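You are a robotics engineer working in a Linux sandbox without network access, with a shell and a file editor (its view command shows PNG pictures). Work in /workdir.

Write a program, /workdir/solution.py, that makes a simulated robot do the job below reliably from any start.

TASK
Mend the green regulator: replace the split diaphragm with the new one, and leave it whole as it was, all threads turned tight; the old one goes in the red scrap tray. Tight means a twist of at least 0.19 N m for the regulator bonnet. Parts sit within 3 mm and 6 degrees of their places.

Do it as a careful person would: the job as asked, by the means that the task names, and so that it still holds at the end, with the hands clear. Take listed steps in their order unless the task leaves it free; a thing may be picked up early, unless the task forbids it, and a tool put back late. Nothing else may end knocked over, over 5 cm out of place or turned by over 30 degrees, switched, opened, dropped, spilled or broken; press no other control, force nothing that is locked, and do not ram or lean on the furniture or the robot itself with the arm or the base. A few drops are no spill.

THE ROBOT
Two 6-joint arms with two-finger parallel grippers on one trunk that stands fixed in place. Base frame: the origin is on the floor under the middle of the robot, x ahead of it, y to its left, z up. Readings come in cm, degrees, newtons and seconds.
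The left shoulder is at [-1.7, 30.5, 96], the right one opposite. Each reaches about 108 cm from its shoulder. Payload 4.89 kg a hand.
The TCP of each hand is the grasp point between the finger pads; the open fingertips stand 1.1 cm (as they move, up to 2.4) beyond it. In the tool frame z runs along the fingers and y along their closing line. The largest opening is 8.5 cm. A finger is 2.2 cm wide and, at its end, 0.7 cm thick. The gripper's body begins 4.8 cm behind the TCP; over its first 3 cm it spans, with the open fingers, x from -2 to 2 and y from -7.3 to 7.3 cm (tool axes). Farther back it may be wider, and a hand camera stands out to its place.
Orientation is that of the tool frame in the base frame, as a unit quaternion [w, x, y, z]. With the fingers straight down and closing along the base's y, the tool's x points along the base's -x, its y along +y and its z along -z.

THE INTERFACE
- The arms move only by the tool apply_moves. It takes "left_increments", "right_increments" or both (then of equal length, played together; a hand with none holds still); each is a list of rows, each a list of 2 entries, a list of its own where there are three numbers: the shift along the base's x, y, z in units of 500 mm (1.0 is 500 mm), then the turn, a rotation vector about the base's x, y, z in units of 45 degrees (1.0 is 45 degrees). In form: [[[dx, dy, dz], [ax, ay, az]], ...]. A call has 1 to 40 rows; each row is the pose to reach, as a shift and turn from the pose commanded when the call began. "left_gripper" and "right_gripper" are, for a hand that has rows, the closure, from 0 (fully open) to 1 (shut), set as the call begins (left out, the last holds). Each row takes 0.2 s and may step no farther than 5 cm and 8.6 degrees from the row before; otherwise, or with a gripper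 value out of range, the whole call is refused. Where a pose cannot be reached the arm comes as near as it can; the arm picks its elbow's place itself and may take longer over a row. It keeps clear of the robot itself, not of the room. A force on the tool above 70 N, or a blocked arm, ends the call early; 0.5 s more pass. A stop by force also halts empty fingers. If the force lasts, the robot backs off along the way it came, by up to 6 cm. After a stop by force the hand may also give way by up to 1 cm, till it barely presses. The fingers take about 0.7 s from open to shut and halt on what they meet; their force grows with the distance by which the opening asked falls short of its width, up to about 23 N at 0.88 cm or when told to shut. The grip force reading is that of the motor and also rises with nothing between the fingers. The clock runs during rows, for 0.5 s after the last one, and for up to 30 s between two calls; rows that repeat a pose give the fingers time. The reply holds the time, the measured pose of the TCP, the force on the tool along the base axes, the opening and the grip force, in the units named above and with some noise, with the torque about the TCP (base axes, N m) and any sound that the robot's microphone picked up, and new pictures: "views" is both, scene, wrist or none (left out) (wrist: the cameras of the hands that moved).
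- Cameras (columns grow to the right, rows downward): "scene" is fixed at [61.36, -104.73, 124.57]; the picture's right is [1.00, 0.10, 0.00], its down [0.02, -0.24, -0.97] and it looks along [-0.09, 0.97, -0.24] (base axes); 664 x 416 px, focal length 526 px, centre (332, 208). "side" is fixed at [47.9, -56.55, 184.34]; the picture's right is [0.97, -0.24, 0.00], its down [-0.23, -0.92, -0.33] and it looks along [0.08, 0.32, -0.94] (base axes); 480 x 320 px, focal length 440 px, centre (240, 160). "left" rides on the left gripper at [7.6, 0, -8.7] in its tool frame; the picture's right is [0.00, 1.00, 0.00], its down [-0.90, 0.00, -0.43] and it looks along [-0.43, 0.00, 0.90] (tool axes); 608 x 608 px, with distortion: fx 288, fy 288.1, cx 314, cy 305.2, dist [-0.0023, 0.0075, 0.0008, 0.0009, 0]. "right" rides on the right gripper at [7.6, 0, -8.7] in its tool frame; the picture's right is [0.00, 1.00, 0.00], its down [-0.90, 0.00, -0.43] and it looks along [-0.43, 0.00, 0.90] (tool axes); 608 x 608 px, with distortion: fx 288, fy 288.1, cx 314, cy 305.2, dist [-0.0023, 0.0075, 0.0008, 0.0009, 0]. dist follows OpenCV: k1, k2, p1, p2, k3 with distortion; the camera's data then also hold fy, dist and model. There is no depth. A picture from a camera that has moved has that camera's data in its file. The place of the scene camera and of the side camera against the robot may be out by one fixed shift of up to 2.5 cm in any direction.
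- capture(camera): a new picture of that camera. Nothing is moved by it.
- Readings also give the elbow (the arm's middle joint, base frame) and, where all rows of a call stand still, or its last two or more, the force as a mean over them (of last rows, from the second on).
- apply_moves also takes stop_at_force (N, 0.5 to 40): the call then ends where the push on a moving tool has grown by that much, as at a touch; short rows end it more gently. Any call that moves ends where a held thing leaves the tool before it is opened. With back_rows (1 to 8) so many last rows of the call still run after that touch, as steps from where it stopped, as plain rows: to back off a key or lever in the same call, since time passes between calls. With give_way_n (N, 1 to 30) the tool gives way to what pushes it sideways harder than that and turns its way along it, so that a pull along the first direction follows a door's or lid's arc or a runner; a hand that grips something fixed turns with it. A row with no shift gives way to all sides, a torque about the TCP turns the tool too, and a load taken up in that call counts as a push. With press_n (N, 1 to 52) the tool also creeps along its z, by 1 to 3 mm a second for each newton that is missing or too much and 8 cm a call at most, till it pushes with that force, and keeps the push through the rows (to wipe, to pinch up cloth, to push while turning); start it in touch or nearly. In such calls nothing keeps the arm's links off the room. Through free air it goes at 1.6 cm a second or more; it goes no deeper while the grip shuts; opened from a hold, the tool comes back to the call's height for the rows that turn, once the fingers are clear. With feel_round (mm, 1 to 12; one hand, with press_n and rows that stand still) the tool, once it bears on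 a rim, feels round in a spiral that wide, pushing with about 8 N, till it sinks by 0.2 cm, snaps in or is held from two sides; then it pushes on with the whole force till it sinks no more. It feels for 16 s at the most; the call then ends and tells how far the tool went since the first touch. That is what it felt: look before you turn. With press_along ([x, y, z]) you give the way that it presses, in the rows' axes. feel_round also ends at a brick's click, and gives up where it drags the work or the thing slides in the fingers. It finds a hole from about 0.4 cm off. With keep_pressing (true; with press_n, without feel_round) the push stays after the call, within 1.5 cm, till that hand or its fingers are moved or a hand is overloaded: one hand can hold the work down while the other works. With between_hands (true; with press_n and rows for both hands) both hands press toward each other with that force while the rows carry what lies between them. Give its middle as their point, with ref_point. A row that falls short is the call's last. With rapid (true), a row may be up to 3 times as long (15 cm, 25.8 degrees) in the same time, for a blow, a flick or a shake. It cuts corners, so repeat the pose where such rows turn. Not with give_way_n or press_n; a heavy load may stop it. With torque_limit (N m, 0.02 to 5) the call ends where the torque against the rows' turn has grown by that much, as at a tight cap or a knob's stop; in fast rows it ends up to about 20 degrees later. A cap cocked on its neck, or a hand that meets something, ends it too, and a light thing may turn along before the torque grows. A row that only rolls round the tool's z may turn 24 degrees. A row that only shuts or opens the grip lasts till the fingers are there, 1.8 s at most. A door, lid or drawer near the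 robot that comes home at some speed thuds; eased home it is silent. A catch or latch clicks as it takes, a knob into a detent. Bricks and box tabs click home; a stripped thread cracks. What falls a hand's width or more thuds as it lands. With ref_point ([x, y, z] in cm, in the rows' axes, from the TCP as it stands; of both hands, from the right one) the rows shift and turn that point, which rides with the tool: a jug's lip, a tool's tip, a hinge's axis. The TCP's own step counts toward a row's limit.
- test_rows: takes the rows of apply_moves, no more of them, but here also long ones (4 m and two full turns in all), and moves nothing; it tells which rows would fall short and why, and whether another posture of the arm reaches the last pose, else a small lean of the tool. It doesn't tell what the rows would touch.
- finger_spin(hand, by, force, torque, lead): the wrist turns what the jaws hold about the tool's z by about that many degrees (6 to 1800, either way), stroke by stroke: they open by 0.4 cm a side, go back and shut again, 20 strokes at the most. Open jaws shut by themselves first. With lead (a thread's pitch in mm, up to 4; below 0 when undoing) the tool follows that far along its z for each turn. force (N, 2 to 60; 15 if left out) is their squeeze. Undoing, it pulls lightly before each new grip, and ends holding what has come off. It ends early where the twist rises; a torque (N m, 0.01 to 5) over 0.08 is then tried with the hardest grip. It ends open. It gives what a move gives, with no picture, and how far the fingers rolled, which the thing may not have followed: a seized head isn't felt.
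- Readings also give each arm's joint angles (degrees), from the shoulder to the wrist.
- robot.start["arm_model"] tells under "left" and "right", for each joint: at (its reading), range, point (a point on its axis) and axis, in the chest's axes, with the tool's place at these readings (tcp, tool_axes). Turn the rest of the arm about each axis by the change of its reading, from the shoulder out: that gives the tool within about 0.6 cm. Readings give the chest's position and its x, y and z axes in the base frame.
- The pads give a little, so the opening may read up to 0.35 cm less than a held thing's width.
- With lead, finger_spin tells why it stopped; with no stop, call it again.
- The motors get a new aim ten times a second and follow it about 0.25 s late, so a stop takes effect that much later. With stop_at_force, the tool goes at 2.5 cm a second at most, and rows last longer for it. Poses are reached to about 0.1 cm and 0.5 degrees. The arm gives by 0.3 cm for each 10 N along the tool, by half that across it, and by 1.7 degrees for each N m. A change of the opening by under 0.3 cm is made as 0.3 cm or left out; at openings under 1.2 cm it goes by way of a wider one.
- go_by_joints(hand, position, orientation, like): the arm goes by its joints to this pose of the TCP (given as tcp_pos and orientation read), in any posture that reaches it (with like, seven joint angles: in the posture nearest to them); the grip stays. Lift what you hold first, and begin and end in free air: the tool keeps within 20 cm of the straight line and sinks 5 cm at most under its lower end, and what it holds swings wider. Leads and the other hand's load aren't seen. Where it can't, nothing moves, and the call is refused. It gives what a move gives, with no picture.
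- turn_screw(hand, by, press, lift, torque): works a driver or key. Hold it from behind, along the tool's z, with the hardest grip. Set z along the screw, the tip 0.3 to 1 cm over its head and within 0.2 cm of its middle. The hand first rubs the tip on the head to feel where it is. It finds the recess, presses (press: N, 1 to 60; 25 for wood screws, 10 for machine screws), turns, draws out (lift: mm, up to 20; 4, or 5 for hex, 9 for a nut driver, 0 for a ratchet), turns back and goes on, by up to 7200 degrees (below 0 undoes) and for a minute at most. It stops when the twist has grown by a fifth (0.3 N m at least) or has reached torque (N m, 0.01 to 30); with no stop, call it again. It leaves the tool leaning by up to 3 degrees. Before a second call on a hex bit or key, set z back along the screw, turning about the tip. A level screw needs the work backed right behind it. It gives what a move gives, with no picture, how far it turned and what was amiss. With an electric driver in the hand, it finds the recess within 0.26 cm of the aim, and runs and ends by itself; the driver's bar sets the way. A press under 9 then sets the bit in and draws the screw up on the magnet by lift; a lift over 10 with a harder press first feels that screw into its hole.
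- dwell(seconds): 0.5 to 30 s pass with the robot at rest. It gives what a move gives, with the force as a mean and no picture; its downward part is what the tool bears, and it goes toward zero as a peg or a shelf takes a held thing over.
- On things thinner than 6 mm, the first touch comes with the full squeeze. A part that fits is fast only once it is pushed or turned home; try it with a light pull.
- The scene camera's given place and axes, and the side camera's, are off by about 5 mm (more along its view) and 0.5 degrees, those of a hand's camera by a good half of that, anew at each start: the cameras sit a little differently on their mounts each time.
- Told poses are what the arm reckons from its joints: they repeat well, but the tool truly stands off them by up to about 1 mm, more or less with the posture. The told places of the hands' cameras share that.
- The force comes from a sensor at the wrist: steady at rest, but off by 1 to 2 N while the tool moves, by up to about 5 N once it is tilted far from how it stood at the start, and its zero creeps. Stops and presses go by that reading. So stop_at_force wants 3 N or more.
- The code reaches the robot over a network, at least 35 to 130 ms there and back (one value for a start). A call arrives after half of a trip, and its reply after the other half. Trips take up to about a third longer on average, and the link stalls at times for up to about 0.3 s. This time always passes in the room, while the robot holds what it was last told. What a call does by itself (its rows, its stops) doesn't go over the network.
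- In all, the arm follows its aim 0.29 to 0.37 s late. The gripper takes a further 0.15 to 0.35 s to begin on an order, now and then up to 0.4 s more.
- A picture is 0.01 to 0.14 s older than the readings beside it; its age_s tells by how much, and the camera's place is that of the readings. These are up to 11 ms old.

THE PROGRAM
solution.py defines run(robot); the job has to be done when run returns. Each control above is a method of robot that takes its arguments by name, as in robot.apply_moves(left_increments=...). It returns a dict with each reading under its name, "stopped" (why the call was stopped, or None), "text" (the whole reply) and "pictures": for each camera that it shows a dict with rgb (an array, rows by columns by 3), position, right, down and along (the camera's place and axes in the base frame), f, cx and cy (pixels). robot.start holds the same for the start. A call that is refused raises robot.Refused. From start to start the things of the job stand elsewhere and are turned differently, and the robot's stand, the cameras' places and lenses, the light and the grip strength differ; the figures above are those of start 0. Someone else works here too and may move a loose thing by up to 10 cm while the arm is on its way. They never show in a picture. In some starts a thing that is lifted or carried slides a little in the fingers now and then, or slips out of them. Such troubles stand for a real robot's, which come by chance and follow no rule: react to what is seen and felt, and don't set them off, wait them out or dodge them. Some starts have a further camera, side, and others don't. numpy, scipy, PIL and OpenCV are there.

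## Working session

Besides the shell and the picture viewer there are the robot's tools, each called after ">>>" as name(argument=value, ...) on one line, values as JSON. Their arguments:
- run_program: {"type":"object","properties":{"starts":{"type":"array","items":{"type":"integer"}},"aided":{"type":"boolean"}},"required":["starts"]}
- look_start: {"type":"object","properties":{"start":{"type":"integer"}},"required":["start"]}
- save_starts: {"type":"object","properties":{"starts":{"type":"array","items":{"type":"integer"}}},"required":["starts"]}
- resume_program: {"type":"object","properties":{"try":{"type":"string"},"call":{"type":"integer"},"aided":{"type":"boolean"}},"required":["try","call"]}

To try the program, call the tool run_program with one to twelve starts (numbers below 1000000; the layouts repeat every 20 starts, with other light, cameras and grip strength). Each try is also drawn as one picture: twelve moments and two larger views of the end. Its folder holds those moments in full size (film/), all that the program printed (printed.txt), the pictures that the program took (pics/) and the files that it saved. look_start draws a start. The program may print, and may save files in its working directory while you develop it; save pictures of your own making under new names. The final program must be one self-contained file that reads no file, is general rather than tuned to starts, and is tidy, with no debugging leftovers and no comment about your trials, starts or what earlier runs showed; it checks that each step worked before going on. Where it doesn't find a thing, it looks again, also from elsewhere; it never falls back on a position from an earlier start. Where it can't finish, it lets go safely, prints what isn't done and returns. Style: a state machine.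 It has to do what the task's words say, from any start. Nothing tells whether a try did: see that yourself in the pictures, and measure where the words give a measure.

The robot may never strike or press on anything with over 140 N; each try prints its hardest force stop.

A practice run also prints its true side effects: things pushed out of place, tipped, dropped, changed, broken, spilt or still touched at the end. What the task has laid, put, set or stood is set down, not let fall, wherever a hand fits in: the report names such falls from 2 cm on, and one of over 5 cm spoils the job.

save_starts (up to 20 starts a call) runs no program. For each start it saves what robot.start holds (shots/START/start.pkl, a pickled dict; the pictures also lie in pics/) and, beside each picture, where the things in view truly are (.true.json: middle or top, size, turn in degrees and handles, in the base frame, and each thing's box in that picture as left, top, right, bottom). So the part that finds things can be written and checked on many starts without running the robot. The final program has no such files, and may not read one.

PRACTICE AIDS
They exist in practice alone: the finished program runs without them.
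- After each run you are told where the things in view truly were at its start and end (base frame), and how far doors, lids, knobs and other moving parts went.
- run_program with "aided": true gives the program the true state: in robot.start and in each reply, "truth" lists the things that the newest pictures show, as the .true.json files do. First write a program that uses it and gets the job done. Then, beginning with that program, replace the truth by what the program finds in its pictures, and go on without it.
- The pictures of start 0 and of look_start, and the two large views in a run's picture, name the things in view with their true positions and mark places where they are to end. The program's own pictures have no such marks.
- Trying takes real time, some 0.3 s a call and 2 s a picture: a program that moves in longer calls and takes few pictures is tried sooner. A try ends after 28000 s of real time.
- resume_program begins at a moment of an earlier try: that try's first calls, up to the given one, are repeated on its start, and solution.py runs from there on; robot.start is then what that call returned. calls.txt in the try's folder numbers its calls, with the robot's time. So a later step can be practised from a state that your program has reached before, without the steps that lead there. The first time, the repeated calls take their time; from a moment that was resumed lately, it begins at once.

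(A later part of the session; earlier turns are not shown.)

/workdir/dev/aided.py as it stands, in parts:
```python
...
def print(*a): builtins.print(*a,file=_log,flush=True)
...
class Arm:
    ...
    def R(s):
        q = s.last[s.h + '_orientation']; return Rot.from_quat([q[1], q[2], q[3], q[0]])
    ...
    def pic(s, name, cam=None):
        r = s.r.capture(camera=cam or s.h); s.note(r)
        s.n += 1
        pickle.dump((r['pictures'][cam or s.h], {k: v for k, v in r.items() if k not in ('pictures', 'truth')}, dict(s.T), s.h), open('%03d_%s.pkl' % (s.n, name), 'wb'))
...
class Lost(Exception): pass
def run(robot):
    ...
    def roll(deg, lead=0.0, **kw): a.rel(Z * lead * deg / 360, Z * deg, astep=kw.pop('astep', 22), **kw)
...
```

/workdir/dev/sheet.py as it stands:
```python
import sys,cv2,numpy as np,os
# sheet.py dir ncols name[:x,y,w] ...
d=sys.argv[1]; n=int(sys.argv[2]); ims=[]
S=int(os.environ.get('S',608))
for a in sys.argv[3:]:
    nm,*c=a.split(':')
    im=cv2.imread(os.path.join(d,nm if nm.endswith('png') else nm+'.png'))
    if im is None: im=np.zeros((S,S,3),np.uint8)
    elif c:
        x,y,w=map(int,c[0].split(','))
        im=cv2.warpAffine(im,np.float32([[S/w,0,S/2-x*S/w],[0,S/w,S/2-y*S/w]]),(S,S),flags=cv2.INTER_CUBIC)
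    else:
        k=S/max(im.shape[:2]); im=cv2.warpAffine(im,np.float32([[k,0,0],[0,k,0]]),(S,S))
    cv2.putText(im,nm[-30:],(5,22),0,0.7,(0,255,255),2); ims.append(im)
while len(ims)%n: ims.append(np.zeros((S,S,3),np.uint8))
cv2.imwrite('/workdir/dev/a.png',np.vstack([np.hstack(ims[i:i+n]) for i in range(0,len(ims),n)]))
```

View /workdir/dev/a.png

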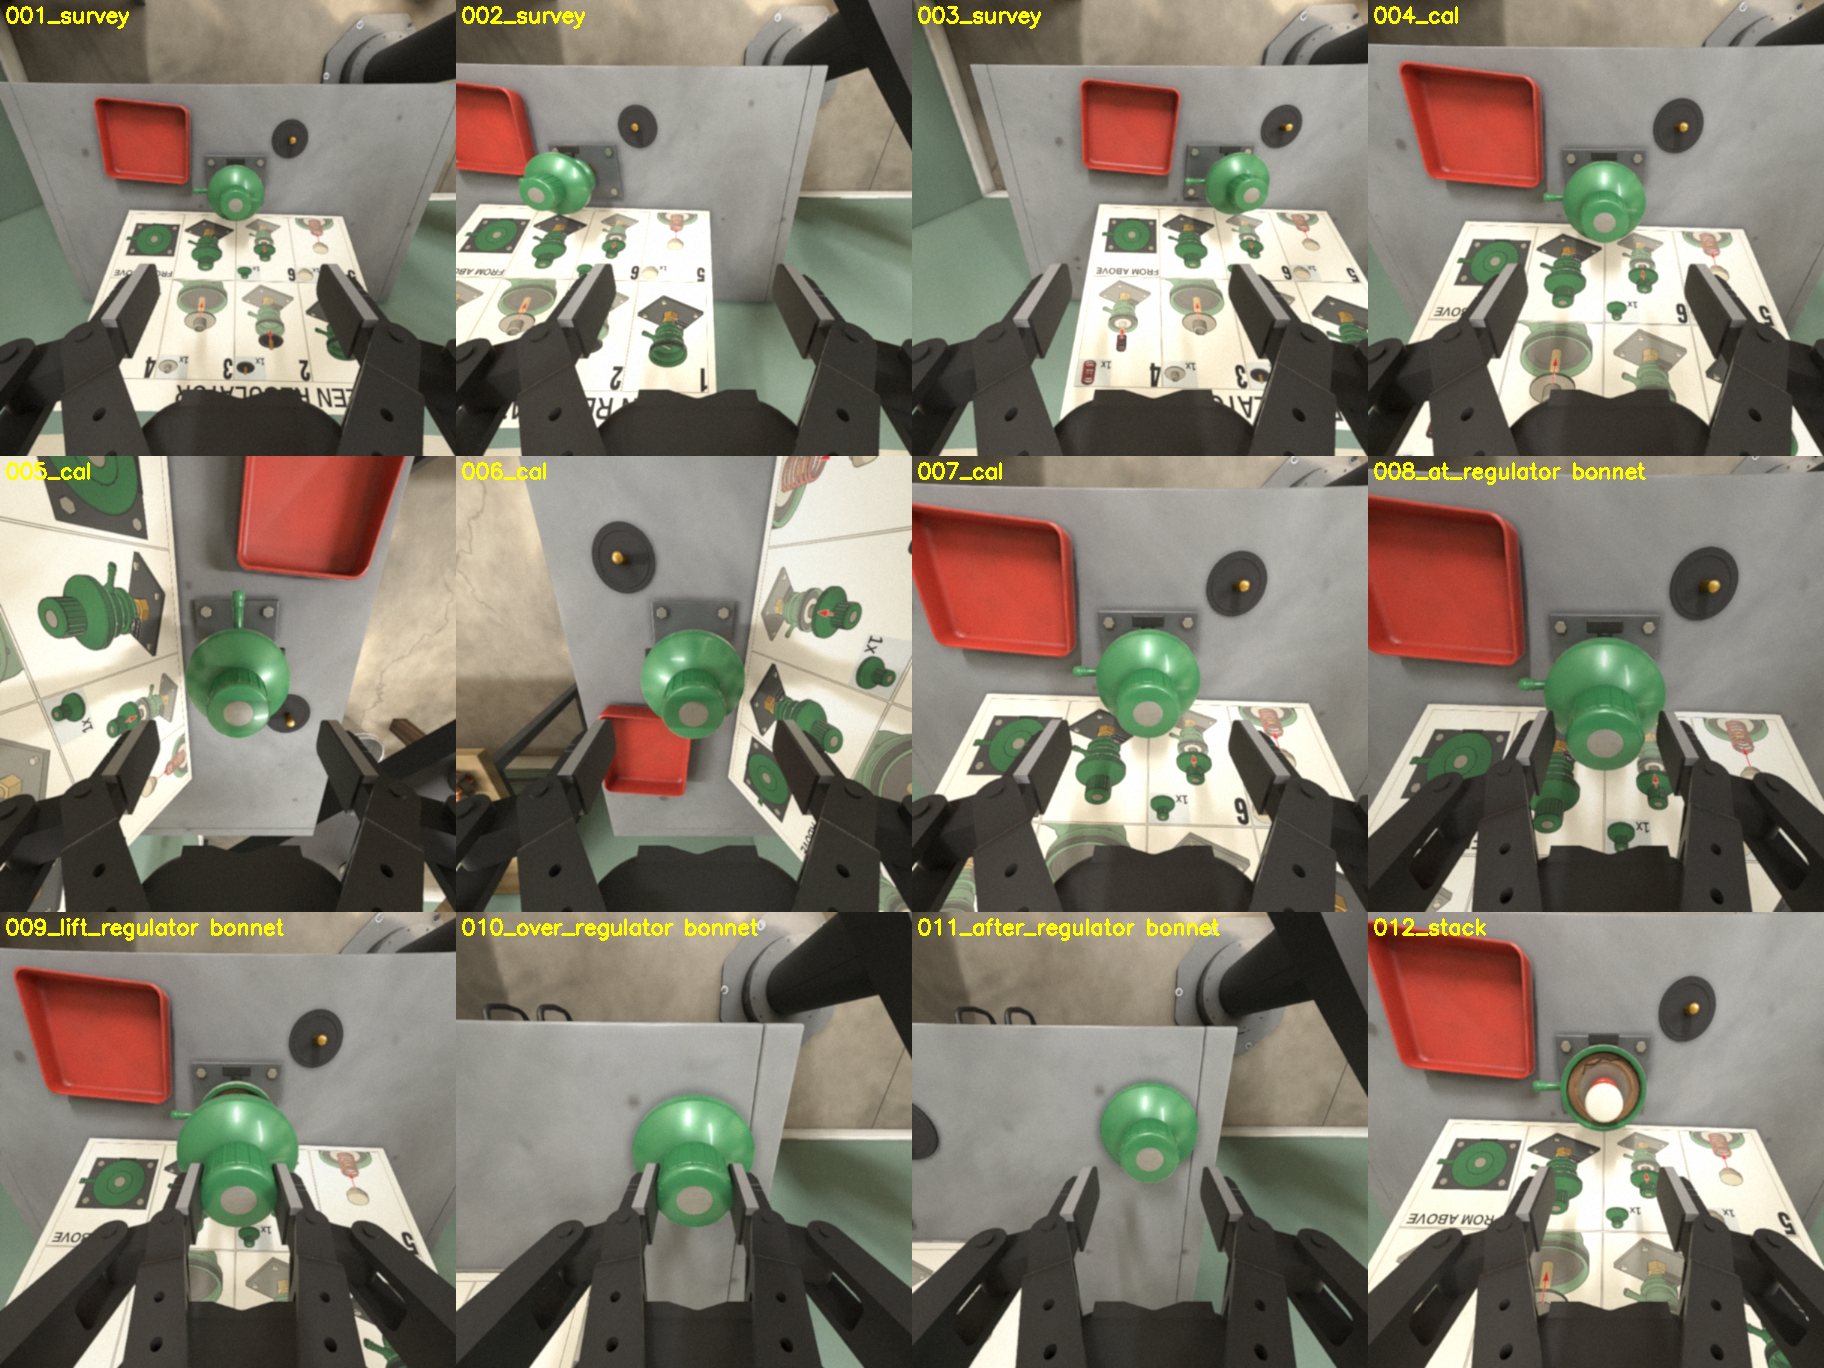

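```bash
cd /workdir && python3 - <<'E'
import glob,subprocess,os
fs=sorted(glob.glob('runs/009_start4/0*.png'))
n=[os.path.basename(f) for f in fs[12:36]]
os.environ['S']='320'
subprocess.run(['python3','dev/sheet.py','runs/009_start4','6']+[x+':314,270,380' for x in n]); os.rename('dev/a.png','dev/b.png')
n=[os.path.basename(f) for f in fs[38:62]]
subprocess.run(['python3','dev/sheet.py','runs/009_start4','6']+[x+':314,270,380' for x in n])
E
```

```text
(no output)
```

View /workdir/dev/b.png

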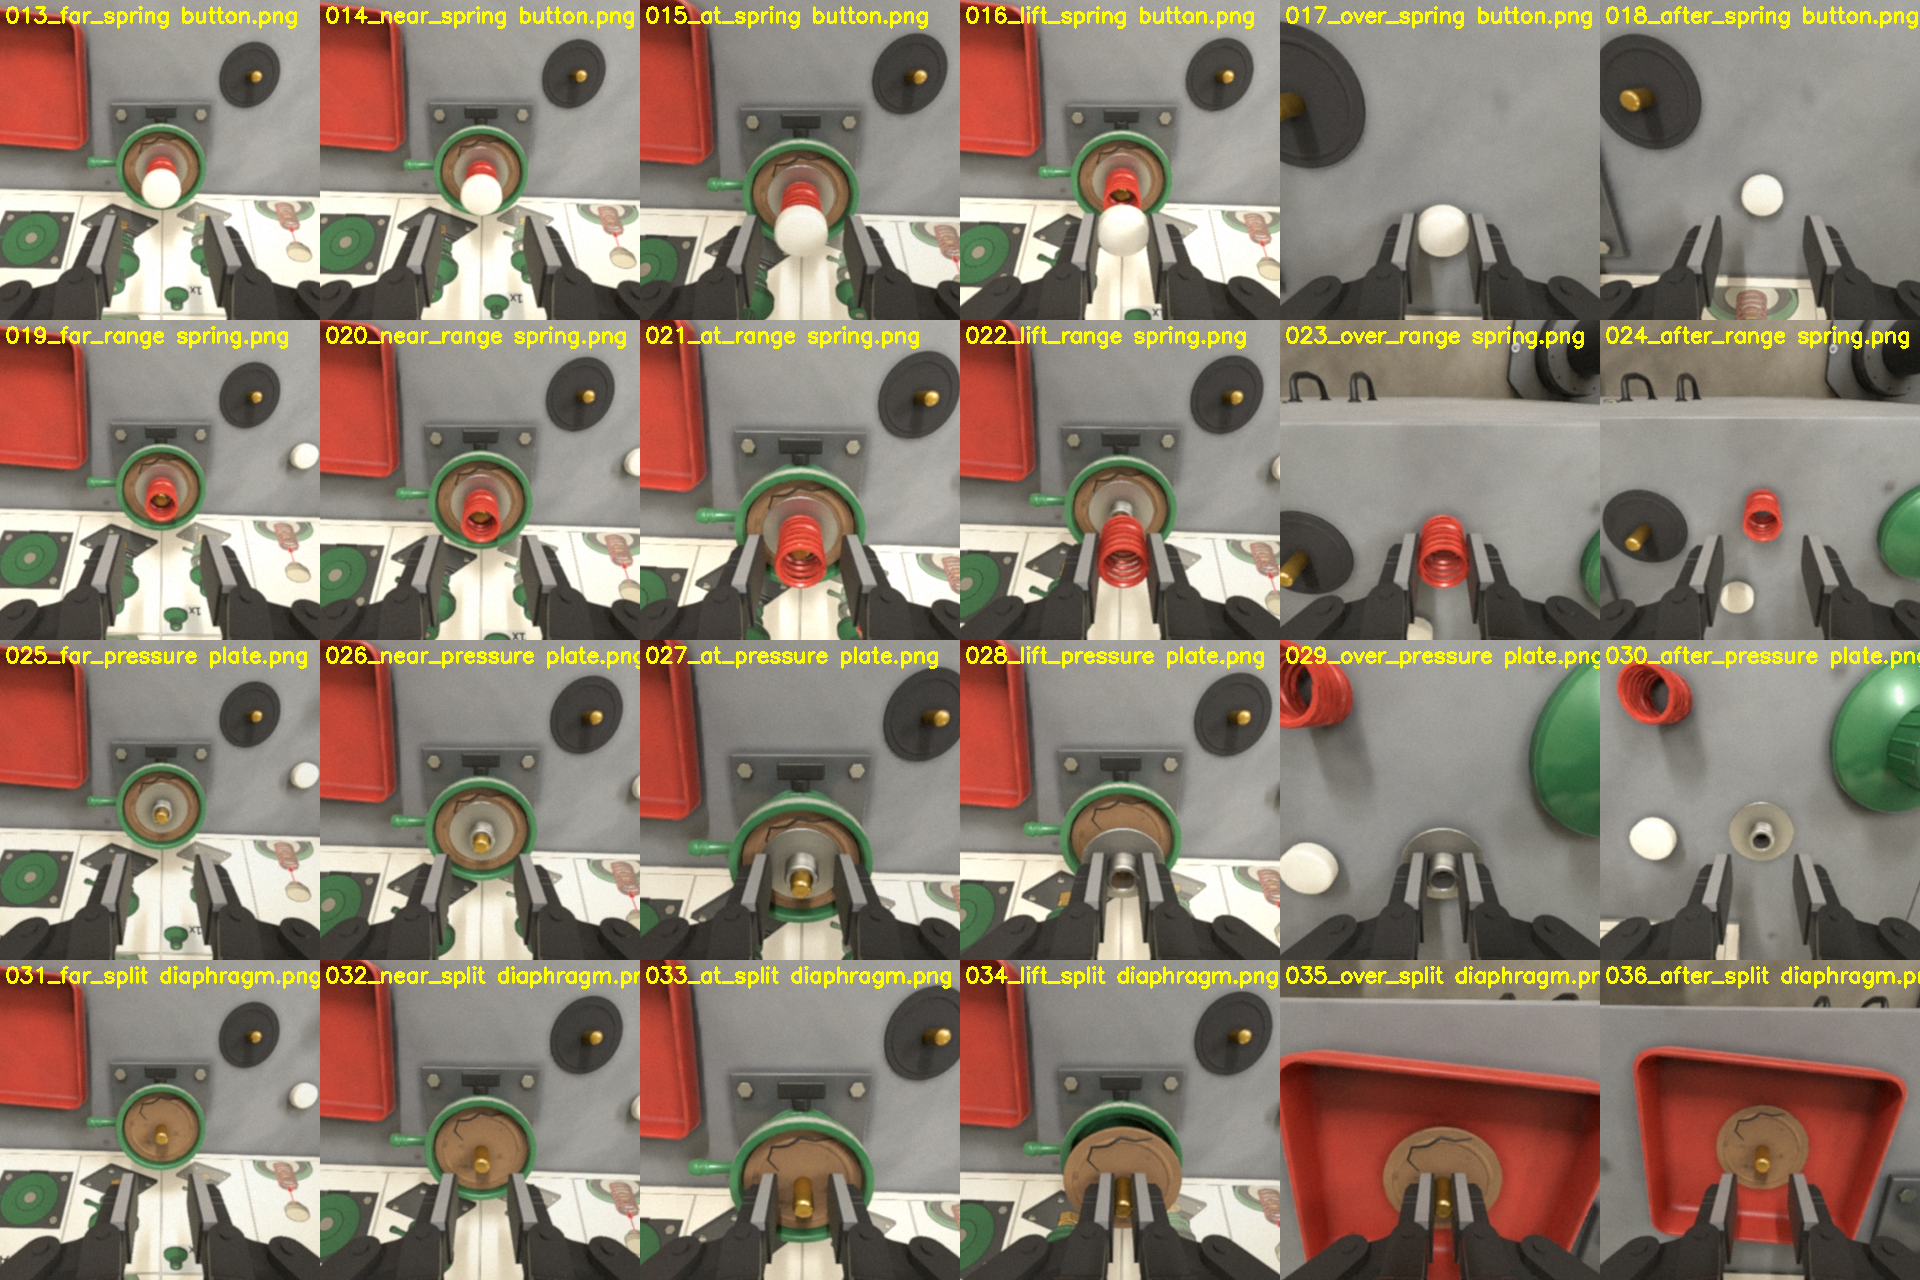

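View /workdir/dev/a.png

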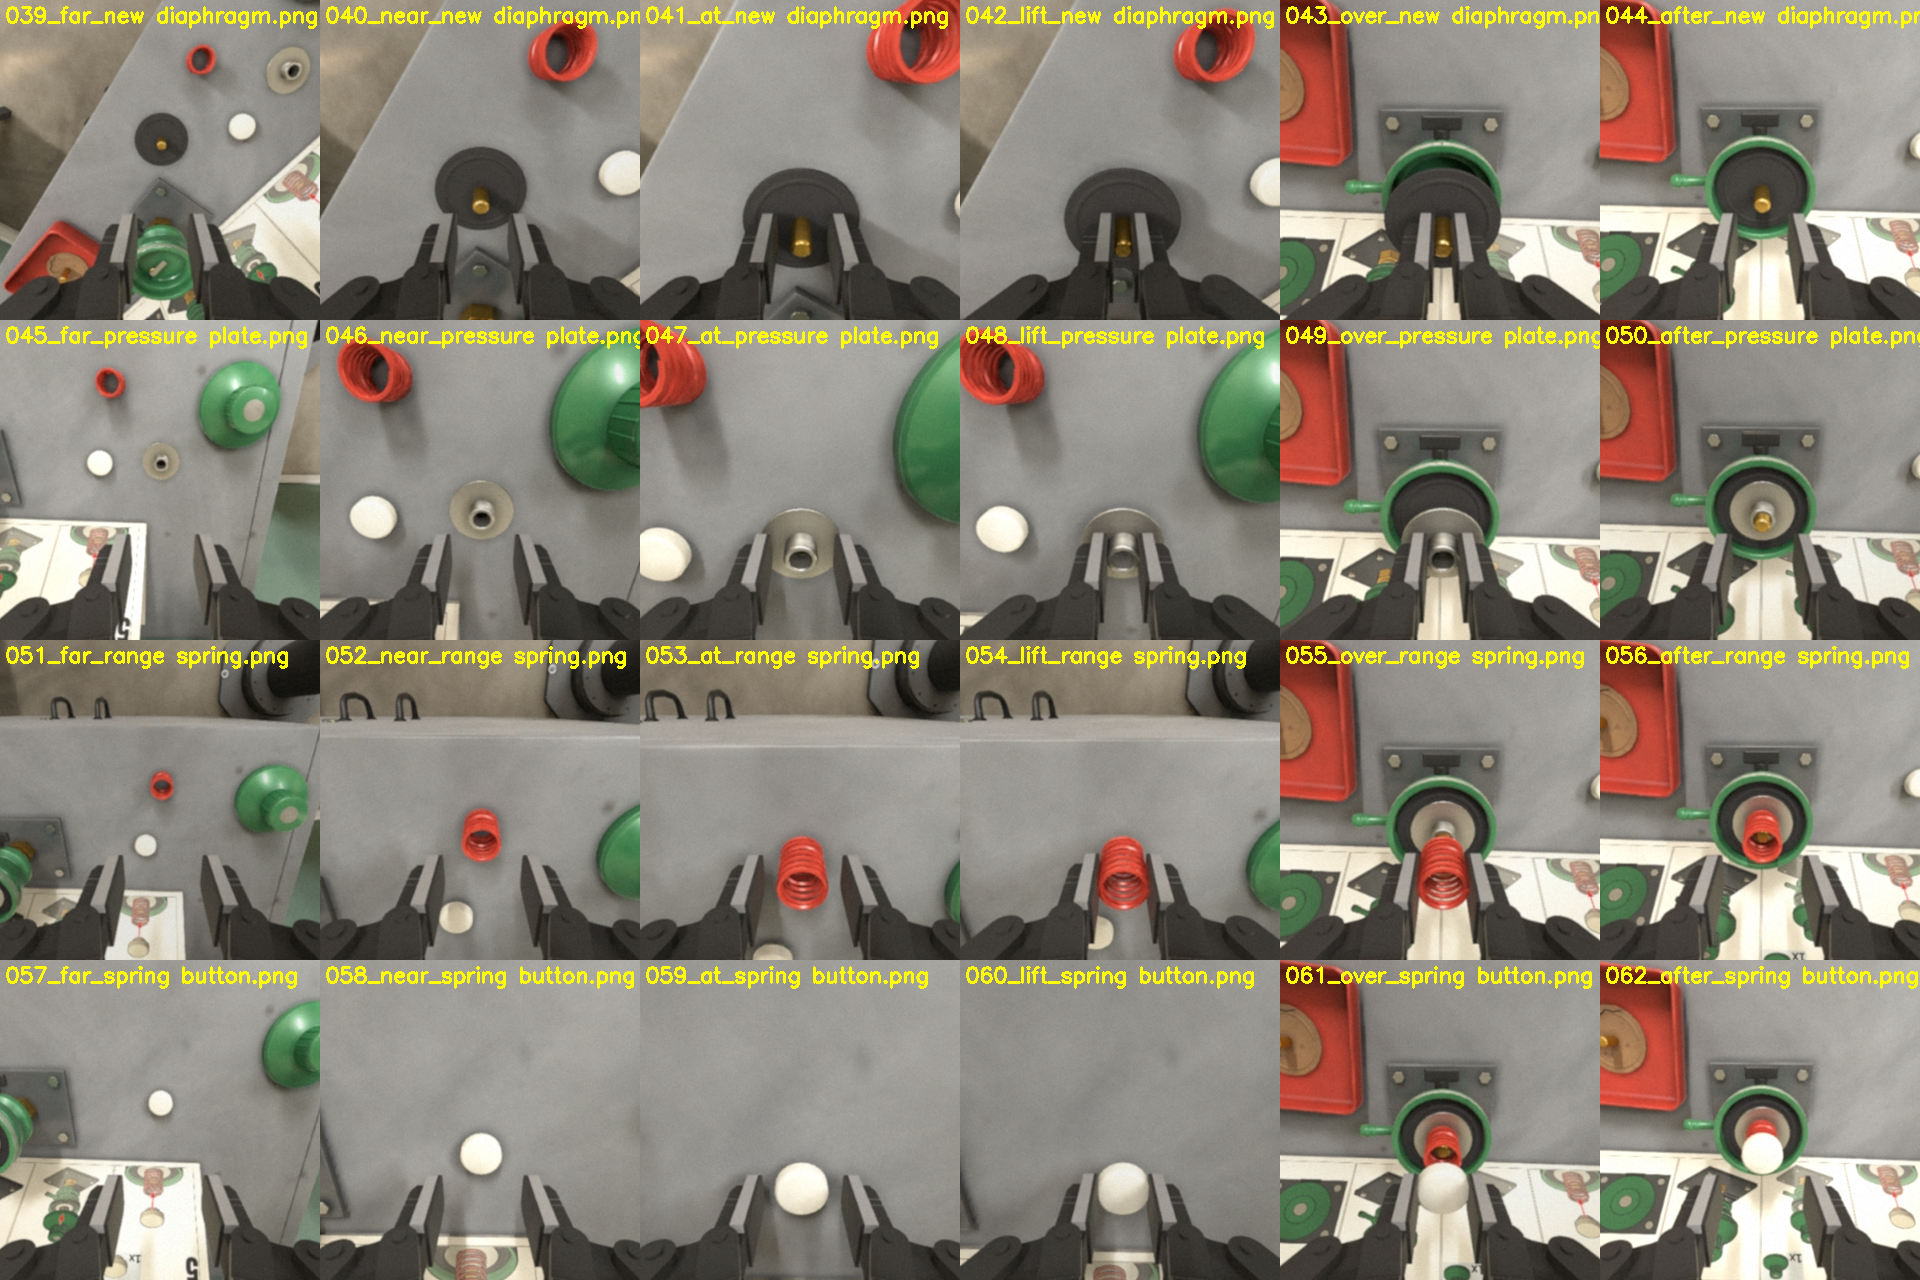

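```bash
cd /workdir && python3 - <<'E'
import pickle,numpy as np
from scipy.spatial.transform import Rotation as Rot
p,r,T,h=pickle.load(open('runs/009_start4/015_at_spring button.pkl','rb'))
print({k:v for k,v in p.items() if k!='rgb'}); print(r); 
for k,v in T.items(): print(k,v)
for i in (0,1,2,3,4):
    s=pickle.load(open(f'shots/{i}/start.pkl','rb'))
    print(list(s['pictures']), s['chest position'] if 'chest position' in s else None)
    for h in ('left','right'):
        p=s['pictures'][h]; q=s[h+'_orientation']; R=Rot.from_quat(q[1:]+q[:1]).as_matrix()
        print(h,np.round(R.T@(p['position']-s[h+'_tcp_pos']),3),np.round(R.T@p['along'],4),np.round(R.T@p['right'],4),p['f'],p['cx'],p['cy'],p['dist'],p['rgb'].shape)
print([k for k in s])
print(s['arm_model'])
E
```

```text
{'position': array([ 61.53, -30.24, 113.58]), 'right': array([-0.7059,  0.7083, -0.0031]), 'down': array([0.6379, 0.6375, 0.4322]), 'along': array([ 0.3082,  0.3031, -0.9018]), 'f': 288.0, 'cx': 314.0, 'cy': 305.2, 'fy': 288.1, 'dist': array([-0.0023,  0.0075,  0.0008,  0.0009,  0.    ]), 'model': 'radial', 'age_s': 0.045}
{'stopped': None, 'text': 'taken', 'taken': ''}
new diaphragm {'name': 'new diaphragm', 'centre': [55.5, -23.3, 91.2], 'size': [6.3, 6.1, 2.4], 'yaw': -40.0, 'tilt': 0, 'foot_top_z': [90.0, 92.4]}
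regulator bonnet {'name': 'regulator bonnet', 'centre': [40.2, -7.8, 92.6], 'size': [8.3, 8.3, 5.2], 'yaw': -32.0, 'tilt': 0, 'foot_top_z': [90.0, 95.2]}
traytop {'name': 'red scrap tray', 'top': [72.9, -39.9, 90.4], 'size': [13.0, 11.0], 'yaw': -50.0}
red scrap tray {'name': 'red scrap tray', 'centre': [72.9, -39.9, 91.5], 'size': [14.0, 12.0, 3.0], 'yaw': -50.0, 'tilt': 0, 'foot_top_z': [90.0, 93.0]}
regulator leaflet {'name': 'regulator leaflet', 'centre': [78.5, -13.6, 103.3], 'size': [42.0, 19.3, 26.5], 'yaw': -47.0, 'tilt': 0, 'foot_top_z': [90.0, 116.5]}
split diaphragm {'name': 'split diaphragm', 'centre': [67.0, -24.9, 100.0], 'size': [6.3, 6.1, 2.4], 'yaw': -45.0, 'tilt': 0, 'foot_top_z': [98.8, 101.2]}
pressure plate {'name': 'pressure plate', 'centre': [67.0, -24.9, 99.7], 'size': [4.4, 4.4, 1.4], 'yaw': -45.0, 'tilt': 0, 'foot_top_z': [99.0, 100.4]}
range spring {'name': 'range spring', 'centre': [67.0, -24.9, 100.9], 'size': [2.5, 2.4, 3.3], 'yaw': -45.0, 'tilt': 0, 'foot_top_z': [99.2, 102.5]}
spring button {'name': 'spring button', 'centre': [67.0, -24.9, 102.6], 'size': [2.7, 2.6, 1.6], 'yaw': -45.0, 'tilt': 0, 'foot_top_z': [101.8, 103.4]}
['scene', 'right', 'left', 'side'] [-0.03, 0.0, 95.99]
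left [ 7.65e+00  5.00e-03 -8.74e+00] [-4.297e-01 -6.000e-04  9.029e-01] [6.e-04 1.e+00 1.e-03] 288.0 314.0 305.2 [-0.0023  0.0075  0.0008  0.0009  0.    ] (608, 608, 3)
right [ 7.66  0.01 -8.62] [-4.293e-01 -5.000e-04  9.032e-01] [-0.0012  1.      0.    ] 288.0 314.0 305.2 [-0.0023  0.0075  0.0008  0.0009  0.    ] (608, 608, 3)
['scene', 'right', 'left', 'side'] [-0.0, -0.01, 95.99]
left [ 7.64 -0.01 -8.76] [-4.313e-01 -6.000e-04  9.022e-01] [-7.e-04  1.e+00  4.e-04] 288.0 314.0 305.2 [-0.0023  0.0075  0.0008  0.0009  0.    ] (608, 608, 3)
right [ 7.67 -0.05 -8.64] [-4.314e-01 -6.000e-04  9.021e-01] [-8.e-04  1.e+00  4.e-04] 288.0 314.0 305.2 [-0.0023  0.0075  0.0008  0.0009  0.    ] (608, 608, 3)
['scene', 'right', 'left', 'side'] [-0.01, -0.01, 96.01]
left [ 7.65  0.   -8.79] [-4.303e-01 -3.000e-04  9.027e-01] [0.0012 1.     0.001 ] 288.0 314.0 305.2 [-0.0023  0.0075  0.0008  0.0009  0.    ] (608, 608, 3)
right [ 7.673  0.057 -8.616] [-0.43    0.0011  0.9029] [ 1.9e-03  1.0e+00 -2.0e-04] 288.0 314.0 305.2 [-0.0023  0.0075  0.0008  0.0009  0.    ] (608, 608, 3)
['scene', 'right', 'left', 'side'] [-0.01, -0.0, 96.01]
left [ 7.65  0.   -8.77] [-4.307e-01  5.000e-04  9.025e-01] [-4.e-04  1.e+00 -9.e-04] 288.0 314.0 305.2 [-0.0023  0.0075  0.0008  0.0009  0.    ] (608, 608, 3)
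right [ 7.667  0.057 -8.625] [-4.319e-01 -6.000e-04  9.019e-01] [-6.e-04  1.e+00  3.e-04] 288.0 314.0 305.2 [-0.0023  0.0075  0.0008  0.0009  0.    ] (608, 608, 3)
['scene', 'right', 'left', 'side'] [0.01, -0.01, 95.99]
left [ 7.64e+00  5.00e-03 -8.77e+00] [-4.318e-01 -9.000e-04  9.020e-01] [-1.5e-03  1.0e+00  3.0e-04] 288.0 314.0 305.2 [-0.0023  0.0075  0.0008  0.0009  0.    ] (608, 608, 3)
right [ 7.677  0.04  -8.645] [-0.432  -0.0015  0.9018] [-0.0013  1.      0.001 ] 288.0 314.0 305.2 [-0.0023  0.0075  0.0008  0.0009  0.    ] (608, 608, 3)
['stopped', 'text', 't', 'left_tcp_pos', 'left_orientation', 'left_force', 'left_ft_torque', 'left_width', 'left_grasp_force', 'left_joint angles', 'left_elbow', 'right_tcp_pos', 'right_orientation', 'right_force', 'right_ft_torque', 'right_width', 'right_grasp_force', 'right_joint angles', 'right_elbow', 'chest position', 'chest axes', 'pictures', 'arm_model']
{'left': {'at': [36.67, 2.78, 0.0, 79.38, 82.15, 90.03, 36.72], 'range': [[-170.0, 170.0], [-95.0, 112.0], [0.0, 0.0], [2.0, 164.0], [-66.0, 273.0], [-170.0, 170.0], [-175.0, 175.0]], 'point': [[6.0, 42.0, 0.0], [-2.24, 30.93, 0.0], [-2.24, 30.93, 0.0], [7.23, 40.21, 42.45], [38.38, 17.02, 47.8], [30.8, 6.83, 47.8], [38.82, 0.86, 37.8]], 'axis': [[0.0, 0.0, -1.0], [0.5972, 0.8021, 0.0], [0.0, 0.0, 0.0], [0.5972, 0.8021, 0.0], [-0.5972, -0.8021, 0.0], [0.8021, -0.5972, 0.0], [-0.0003, -0.0004, 1.0]], 'slides': [False, False, False, False, False, False, False], 'tcp': [38.82, 0.87, 23.6], 'tool_axes': [[-1.0, -0.0009, -0.0003], [-0.0009, 1.0, 0.0004], [0.0003, 0.0004, -1.0]]}, 'right': {'at': [-14.4, -14.82, 0.0, 91.54, 76.64, 90.04, -14.36], 'range': [[-170.0, 170.0], [-95.0, 112.0], [0.0, 0.0], [2.0, 164.0], [-66.0, 273.0], [-170.0, 170.0], [-175.0, 175.0]], 'point': [[6.0,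 -42.0, 0.0], [9.43, -28.63, 0.0], [9.43, -28.63, 0.0], [-4.36, -38.62, 41.09], [32.6, -48.11, 50.09], [35.76, -35.8, 50.09], [45.43, -38.29, 40.08]], 'axis': [[0.0, 0.0, 1.0], [0.2486, 0.9686, 0.0], [0.0, 0.0, 0.0], [0.2486, 0.9686, 0.0], [-0.2486, -0.9686, 0.0], [-0.9686, 0.2486, 0.0013], [-0.0015, -0.0003, -1.0]], 'slides': [False, False, False, False, False, False, False], 'tcp': [45.41, -38.3, 25.88], 'tool_axes': [[-1.0, 0.0007, 0.0015], [0.0007, 1.0, -0.0003], [-0.0015, -0.0003, -1.0]]}}
```

```bash
cd /workdir && S=480 python3 dev/sheet.py runs/010_start12 4 039_side_body:314,200,260 "041_side_pressure plate:490,290,200" "041_side_pressure plate:260,290,180" "042_side_range spring:314,320,110" "043_side_spring button:330,310,120" "044_side_regulator bonnet:314,285,170" 001_hand:320,340,160 002_hand:330,340,160
```

```text
(no output)
```

View /workdir/dev/a.png

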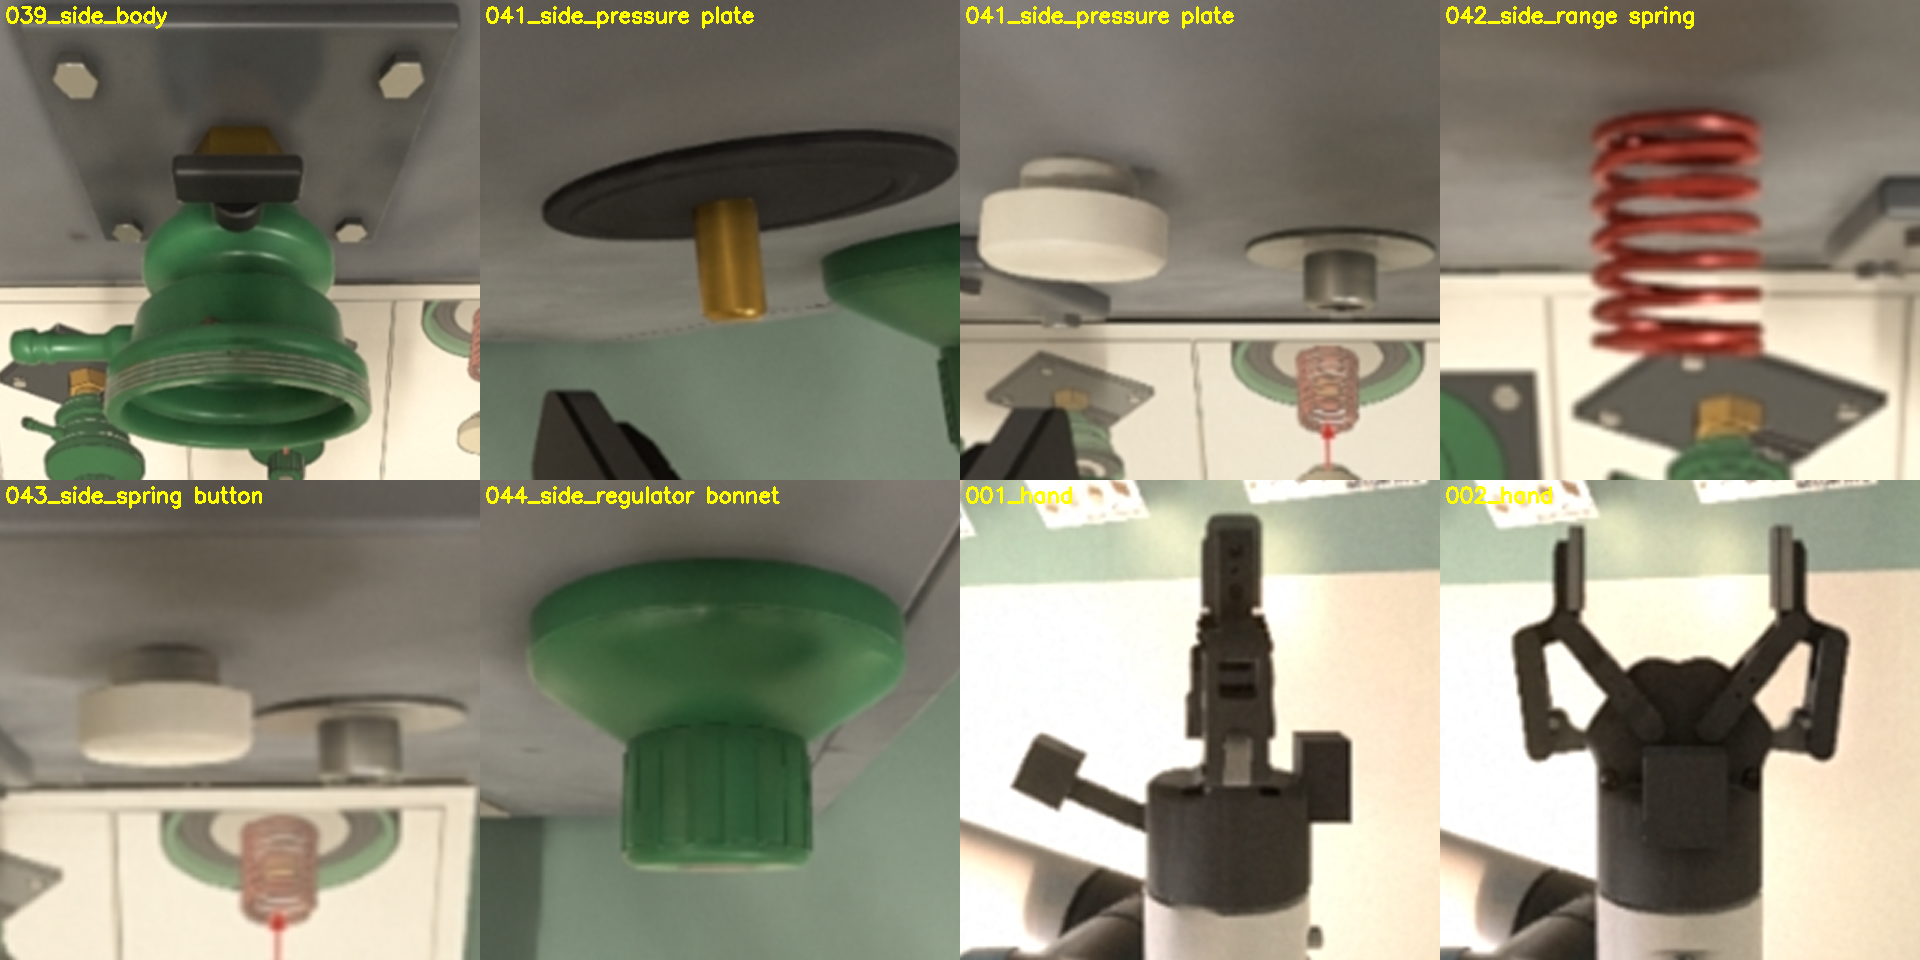

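```bash
mkdir -p /workdir/src && cd /workdir && cat > dev/core0.py <<'E'
import cv2, numpy as np
from scipy.optimize import least_squares
from scipy.spatial.transform import Rotation as Rot
from scipy.ndimage import gaussian_filter1d
UP=np.array([0,0,1.])
class View:
    def __init__(s,pic,fix=np.zeros(6)):
        s.pic=pic; s.rgb=pic['rgb'].astype(np.float32); s.set(fix)
    def set(s,fix):
        A=np.array([s.pic['right'],s.pic['down'],s.pic['along']],float).T
        s.position=s.pic['position']+A@fix[:3]; s.axes=A@Rot.from_rotvec(fix[3:],degrees=True).as_matrix()
    def project(s,P):
        L=(P-s.position)@s.axes; d=np.maximum(L[...,2],1e-2); x,y=L[...,0]/d,L[...,1]/d
        k1,k2,p1,p2,k3=s.pic.get('dist',np.zeros(5)); r2=np.minimum(x*x+y*y,4)
        g=1+r2*(k1+r2*(k2+r2*k3))
        return np.stack([s.pic['f']*(x*g+2*p1*x*y+p2*(r2+2*x*x))+s.pic['cx'], s.pic.get('fy',s.pic['f'])*(y*g+p1*(r2+2*y*y)+2*p2*x*y)+s.pic['cy']],-1)
def sample(im,px):
    sh=px.shape[:-1]; m=px.reshape(sh[0],-1,2).astype(np.float32)
    return cv2.remap(im,m,None,cv2.INTER_LINEAR,borderMode=cv2.BORDER_REPLICATE).reshape(sh+im.shape[2:])
ANG=np.linspace(0,2*np.pi,72,endpoint=False)
def frame(axis):
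    c=np.cross(UP,axis); n=np.linalg.norm(c)
    return Rot.from_rotvec((c/n if n>1e-9 else np.array([1,0,0.]))*np.arctan2(n,axis[2])).as_matrix()
def rings(prof): return np.concatenate([np.c_[r*np.cos(ANG),r*np.sin(ANG),np.full(len(ANG),h)] for r,h in prof])
def hull(view,P,gap=2.5):
    px=view.project(P); idx=cv2.convexHull(px.astype(np.float32),returnPoints=False)[:,0]
    a=px[idx]; e=np.roll(a,-1,0)-a; L=np.linalg.norm(e,axis=1); c=np.r_[0,np.cumsum(L)]
    t=np.linspace(0,c[-1],int(np.clip(c[-1]/gap,16,90)),endpoint=False); k=np.searchsorted(c,t,'right')-1; f=(t-c[k])/L[k]
    n=np.c_[e[:,1],-e[:,0]]/np.maximum(L,1e-9)[:,None]
    return idx[k],np.roll(idx,-1)[k],f,n[k],(n,(n*a).sum(1))
def edges(view,px,n,reach):
    t=np.arange(-reach-3,reach+3.01,0.5); tan=np.c_[-n[:,1],n[:,0]]
    pr=sum(sample(view.rgb,px[:,None]+t[None,:,None]*n[:,None]+k*tan[:,None]) for k in (-1,0,1))/3
    g=np.linalg.norm(gaussian_filter1d(pr,1.5,axis=1,order=1),axis=2)*2
    w=g*np.exp(-(t/reach)**2)*(np.abs(t)<=reach); k=w.argmax(1); i=np.arange(len(k))
    for _ in range(3): k=np.clip(k+(g[i,k+1]>g[i,k])-(g[i,k-1]>g[i,k]).astype(int),1,len(t)-2)
    a,b,c=g[i,k-1],g[i,k],g[i,k+1]
    return t[k]+np.clip(0.25*(a-c)/np.minimum(a-2*b+c,-1e-6),-.5,.5),b
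E
cat > dev/shapefit.py <<'E'
import sys,glob,pickle; sys.path.insert(0,'dev')
from core0 import *
def shape(s):
    R,h1,rk,rt,rd,ht=s
    return [[(R,0.05),(R,h1),(1.9,2.8)],[(rk,2.85),(rk,ht-0.15),(rt,ht)],[(rd,5.2)]]
s0=np.array([4.15,1.0,1.97,1.85,0.95,5.15])
def obs(v,foot,s,reach):
    P=[rings(p)+foot for p in shape(s)]; H=[hull(v,p) for p in P]; out=[]
    for j,(p,(i0,i1,f,n,_)) in enumerate(zip(P,H)):
        X=p[i0]*(1-f[:,None])+p[i1]*f[:,None]; px=v.project(X); ok=np.ones(len(px),bool)
        if j<2: nn,d=H[1-j][4]; ok=(px@nn.T-d).max(1)>2
        ok&=(px[:,1]<600)
        t,g=edges(v,px,n,reach); ok&=g>6
        out.append((j,i0[ok],i1[ok],f[ok],n[ok],(px+t[:,None]*n)[ok]))
    return out
for run in sorted(glob.glob('runs/009_start*'))+['runs/010_start12']:
    fs=sorted(glob.glob(run+'/*survey.pkl'))[:3]+sorted(glob.glob(run+'/*cal.pkl'))
    D=[pickle.load(open(f,'rb')) for f in fs]; V=[View(d[0]) for d in D]
    T=D[0][2]['regulator bonnet']; foot=np.array(T['centre'][:2]+[98.9])
    x=np.r_[np.zeros(6),foot,s0]
    for reach in (12,8,5,3,2,2):
        for v in V: v.set(x[:6])
        O=[obs(v,x[6:9],x[9:],reach) for v in V]
        def res(y):
            P=[rings(p)+y[6:9] for p in shape(y[9:])]; r=[]
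            for v,o in zip(V,O):
                v.set(y[:6])
                for j,i0,i1,f,n,m in o: r.append(((v.project(P[j][i0]*(1-f[:,None])+P[j][i1]*f[:,None])-m)*n).sum(1))
            return np.concatenate(r+[y[:3]/.3,y[3:6]/.3,[(y[8]-98.9)*30],(y[9:]-s0)*(100 if reach>3 else 1)])
        sol=least_squares(res,x,loss='cauchy',f_scale=max(reach/6,.4),max_nfev=10); x=sol.x
    np.set_printoptions(precision=3,suppress=True,linewidth=200)
    print(run[5:],D[0][3],x[:6],x[6:9]-foot,x[9:],'mad',np.median(np.abs(sol.fun)).round(2))
E
python3 dev/shapefit.py
```

```text
009_start1 left [ 0.238  0.123  0.377 -0.233  0.085 -0.077] [ 0.02  -0.058  0.   ] [4.16  0.841 1.988 1.85  0.897 5.167] mad 0.32
009_start11 right [ 0.059  0.063  0.463 -0.677 -0.229 -0.029] [ 0.014  0.047 -0.001] [4.152 0.866 2.024 1.937 0.903 5.104] mad 0.29
009_start13 right [ 0.211 -0.086 -0.112 -0.17   0.086  0.036] [ 0.045 -0.008 -0.001] [4.153 0.82  2.003 1.927 0.904 5.11 ] mad 0.24
009_start2 right [-0.119 -0.282  0.137 -0.458  0.063  0.123] [ 0.044 -0.043  0.001] [4.149 0.839 1.986 1.872 0.899 5.159] mad 0.19
009_start4 right [-0.189  0.08   0.496 -0.382  0.308 -0.063] [ 0.004 -0.052  0.   ] [4.15  0.832 1.952 1.833 0.905 5.198] mad 0.25
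009_start8 right [ 0.264 -0.104 -0.591 -0.336  0.138  0.204] [-0.017  0.024 -0.001] [4.141 0.856 1.956 1.828 0.9   5.2  ] mad 0.24
010_start12 right [ 0.047 -0.085 -0.176 -0.178 -0.06  -0.03 ] [ 0.003 -0.018 -0.001] [4.159 0.843 2.007 1.919 0.904 5.124] mad 0.25
```

```bash
cd /workdir && cat > dev/colstat.py <<'E'
import sys,glob,pickle; sys.path.insert(0,'dev')
from core0 import *
import matplotlib; matplotlib.use('Agg'); import matplotlib.pyplot as plt
FIX={'009_start1':[0.238,0.123,0.377,-0.233,0.085,-0.077],'009_start11':[0.059,0.063,0.463,-0.677,-0.229,-0.029],'009_start13':[0.211,-0.086,-0.112,-0.17,0.086,0.036],'009_start2':[-0.119,-0.282,0.137,-0.458,0.063,0.123],'009_start4':[-0.189,0.08,0.496,-0.382,0.308,-0.063],'009_start8':[0.264,-0.104,-0.591,-0.336,0.138,0.204],'010_start12':[0.047,-0.085,-0.176,-0.178,-0.06,-0.03]}
if __name__=='__main__':
  S={}
  Vv=np.array([1,1,0])/2**.5; U=np.array([1,-1,0])/2**.5
  for run,fix in FIX.items():
    white=None
    for f in sorted(glob.glob('runs/'+run+'/0*.pkl')):
        if 'hand' in f or 'side' in f or 'lost' in f: continue
        d=pickle.load(open(f,'rb')); v=View(d[0],np.array(fix)); T=d[2]
        def add(k,P): 
            px=v.project(P); ok=(px>0).all(1)&(px<607).all(1)
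            if ok.any(): S.setdefault(k,[]).append(sample(v.rgb,px[ok])/white)
        if white is None:
            b=np.array(T['regulator bonnet']['centre'][:2]+[90])
            P=b+np.random.uniform(-30,30,(2000,1))*U+np.random.uniform(-14,3,(2000,1))*Vv
            white=np.median(sample(v.rgb,v.project(P)),0); print(run,white)
            add('floor',b+np.random.uniform(-20,20,(200,1))*U+np.random.uniform(-22,-16,(200,1))*Vv)
        if 'near_' in f or 'after_' in f or 'far_' in f:
            n=f.split('/')[-1][:-4].split('_',2)[2]; t=T[n]; foot=np.array(t['centre'][:2]+[t['foot_top_z'][0]])
            if t['tilt']>5: continue
            if foot[2]<90.2: add('bench',rings([(5,0)])[::6]+foot)
            if 'diaphragm' in n: add(n,rings([(2,.2)])[::3]+foot); add('brass',rings([(.3,2.4)])[::6]+foot)
            if 'plate' in n: add('plate',rings([(1.8,.2)])[::3]+foot); add('hub',rings([(.72,1.4)])[::3]+foot)
            if 'button' in n: add('button',rings([(1,1.6)])[::3]+foot)
            if 'range' in n: add('spring',rings([(1.1,3.3)])[::3]+foot)
            if 'bonnet' in n: add('bonnet',rings([(3.7,1.2),(1.5,5.15)])[::3]+foot); add('disc',rings([(.6,5.2)])[::6]+foot)
  fig,ax=plt.subplots(1,2,figsize=(18,9))
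  for i,(k,c) in enumerate(S.items()):
    c=np.log(np.concatenate(c)+0.05); a,b,l=c[:,0]-c[:,1],c[:,2]-c[:,1],c.mean(1)
    print('%16s'%k,*[np.round(np.percentile(q,[5,25,50,75,95]),2) for q in (a,b,l)])
E
python3 dev/colstat.py 2>&1 | tail -30
```

```text
Traceback (most recent call last):
  File "/workdir/dev/colstat.py", line 3, in <module>
    import matplotlib; matplotlib.use('Agg'); import matplotlib.pyplot as plt
    ^^^^^^^^^^^^^^^^^
ModuleNotFoundError: No module named 'matplotlib'
```

```bash
cd /workdir && sed -i '/matplotlib/d;/plt\./d' dev/colstat.py && python3 dev/colstat.py 2>&1 | tail -30
```

```text
009_start1 [129.56494 119.95508 107.90723]
009_start11 [133.11328 130.79297 123.04053]
009_start13 [133.43262 128.80273 125.23633]
009_start2 [120.73389 116.85742 108.46484]
009_start4 [142.52148 135.90234 128.30469]
009_start8 [141.11426 139.11426 128.3872 ]
010_start12 [150.2793  142.      132.42139]
           floor [-0.03  0.01  0.03  0.05  0.07] [-0.14 -0.1  -0.09 -0.07  0.02] [-0.78 -0.39 -0.13  0.    0.14]
           bench [-0.07 -0.05 -0.03 -0.02  0.01] [-0.03  0.    0.01  0.02  0.03] [-0.43 -0.06  0.04  0.11  0.2 ]
          bonnet [-0.68 -0.6  -0.53 -0.48 -0.41] [-0.41 -0.39 -0.37 -0.35 -0.29] [-0.55 -0.42 -0.32 -0.22  0.01]
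            disc [-0.03 -0.01  0.    0.02  0.04] [-0.1  -0.08 -0.07 -0.06 -0.05] [-0.08 -0.03  0.04  0.13  0.22]
          button [-0.05 -0.03 -0.01  0.01  0.03] [-0.08 -0.07 -0.06 -0.04  0.01] [0.38 0.5  0.56 0.61 0.66]
          spring [0.46 0.67 0.78 0.87 0.94] [-0.29 -0.21 -0.17 -0.12 -0.06] [-0.51 -0.36 -0.27 -0.19 -0.09]
           plate [-0.02 -0.    0.01  0.03  0.05] [-0.13 -0.12 -0.1  -0.09 -0.07] [-0.14 -0.04  0.02  0.08  0.16]
             hub [-0.04 -0.01  0.01  0.04  0.17] [-0.57 -0.12 -0.09 -0.06 -0.  ] [-0.27 -0.1   0.03  0.15  0.38]
 split diaphragm [0.19 0.21 0.23 0.24 0.27] [-0.33 -0.31 -0.3  -0.28 -0.27] [-0.43 -0.29 -0.19 -0.12 -0.05]
           brass [0.13 0.19 0.22 0.24 0.29] [-0.91 -0.82 -0.75 -0.65 -0.52] [-0.46 -0.35 -0.25 -0.15  0.12]
   new diaphragm [-0.05 -0.02 -0.01  0.01  0.03] [-0.06 -0.03 -0.01  0.    0.02] [-1.1  -0.88 -0.79 -0.72 -0.62]
```

```bash
cd /workdir && cat > dev/ov.py <<'E'
import sys,glob,pickle; sys.path.insert(0,'dev')
from core0 import *
from colstat import FIX
Vv=np.array([1,1,0])/2**.5; U=np.array([1,-1,0])/2**.5
run='010_start12'; ims=[]
for f,c in (('039_side_body',(314,200,280)),('037_stack',(314,220,200)),('043_side_spring button',(190,360,240)),('041_side_pressure plate',(110,360,260)),('005_cal',(314,260,260)),('033_at_split diaphragm',(314,280,280))):
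    d=pickle.load(open(f'runs/{run}/{f}.pkl','rb')); v=View(d[0],np.array(FIX[run]))
    b=np.array(pickle.load(open(f'runs/{run}/001_survey.pkl','rb'))[2]['regulator bonnet']['centre'][:2]+[90])
    x,y,w=c; S=640; M=np.float32([[S/w,0,S/2-x*S/w],[0,S/w,S/2-y*S/w]])
    im=cv2.warpAffine(d[0]['rgb'][:,:,::-1].copy(),M,(S,S),flags=cv2.INTER_CUBIC)
    def draw(P,col,closed=True): cv2.polylines(im,[np.int32((v.project(P)@M[:,:2].T+M[:,2])*16)],closed,col,1,cv2.LINE_AA,4)
    for r,h,col in ((3.75,9.6,(0,0,255)),(3.2,9.6,(0,0,255)),(3.8,8.3,(255,0,255)),(3.1,6.0,(255,255,0)),(2.7,4,(0,255,255))): draw(rings([(r,h)])+b,col)
    def box(u0,u1,v0,v1,z0,z1,col):
        for z in (z0,z1): draw(np.array([b+u*U+vv*Vv+z*UP for u,vv in ((u0,v0),(u1,v0),(u1,v1),(u0,v1))]),col)
    box(-5,5,-5,5,0,.6,(255,255,255)); box(3,6.5,-.55,.55,6.2,7.3,(0,128,255)); box(-1.4,1.4,-5.5,-4.2,3.6,4.4,(255,128,0))
    ims.append(im)
cv2.imwrite('dev/a.png',np.vstack([np.hstack(ims[:3]),np.hstack(ims[3:])]))
E
python3 dev/ov.py
```

```text
(no output)
```

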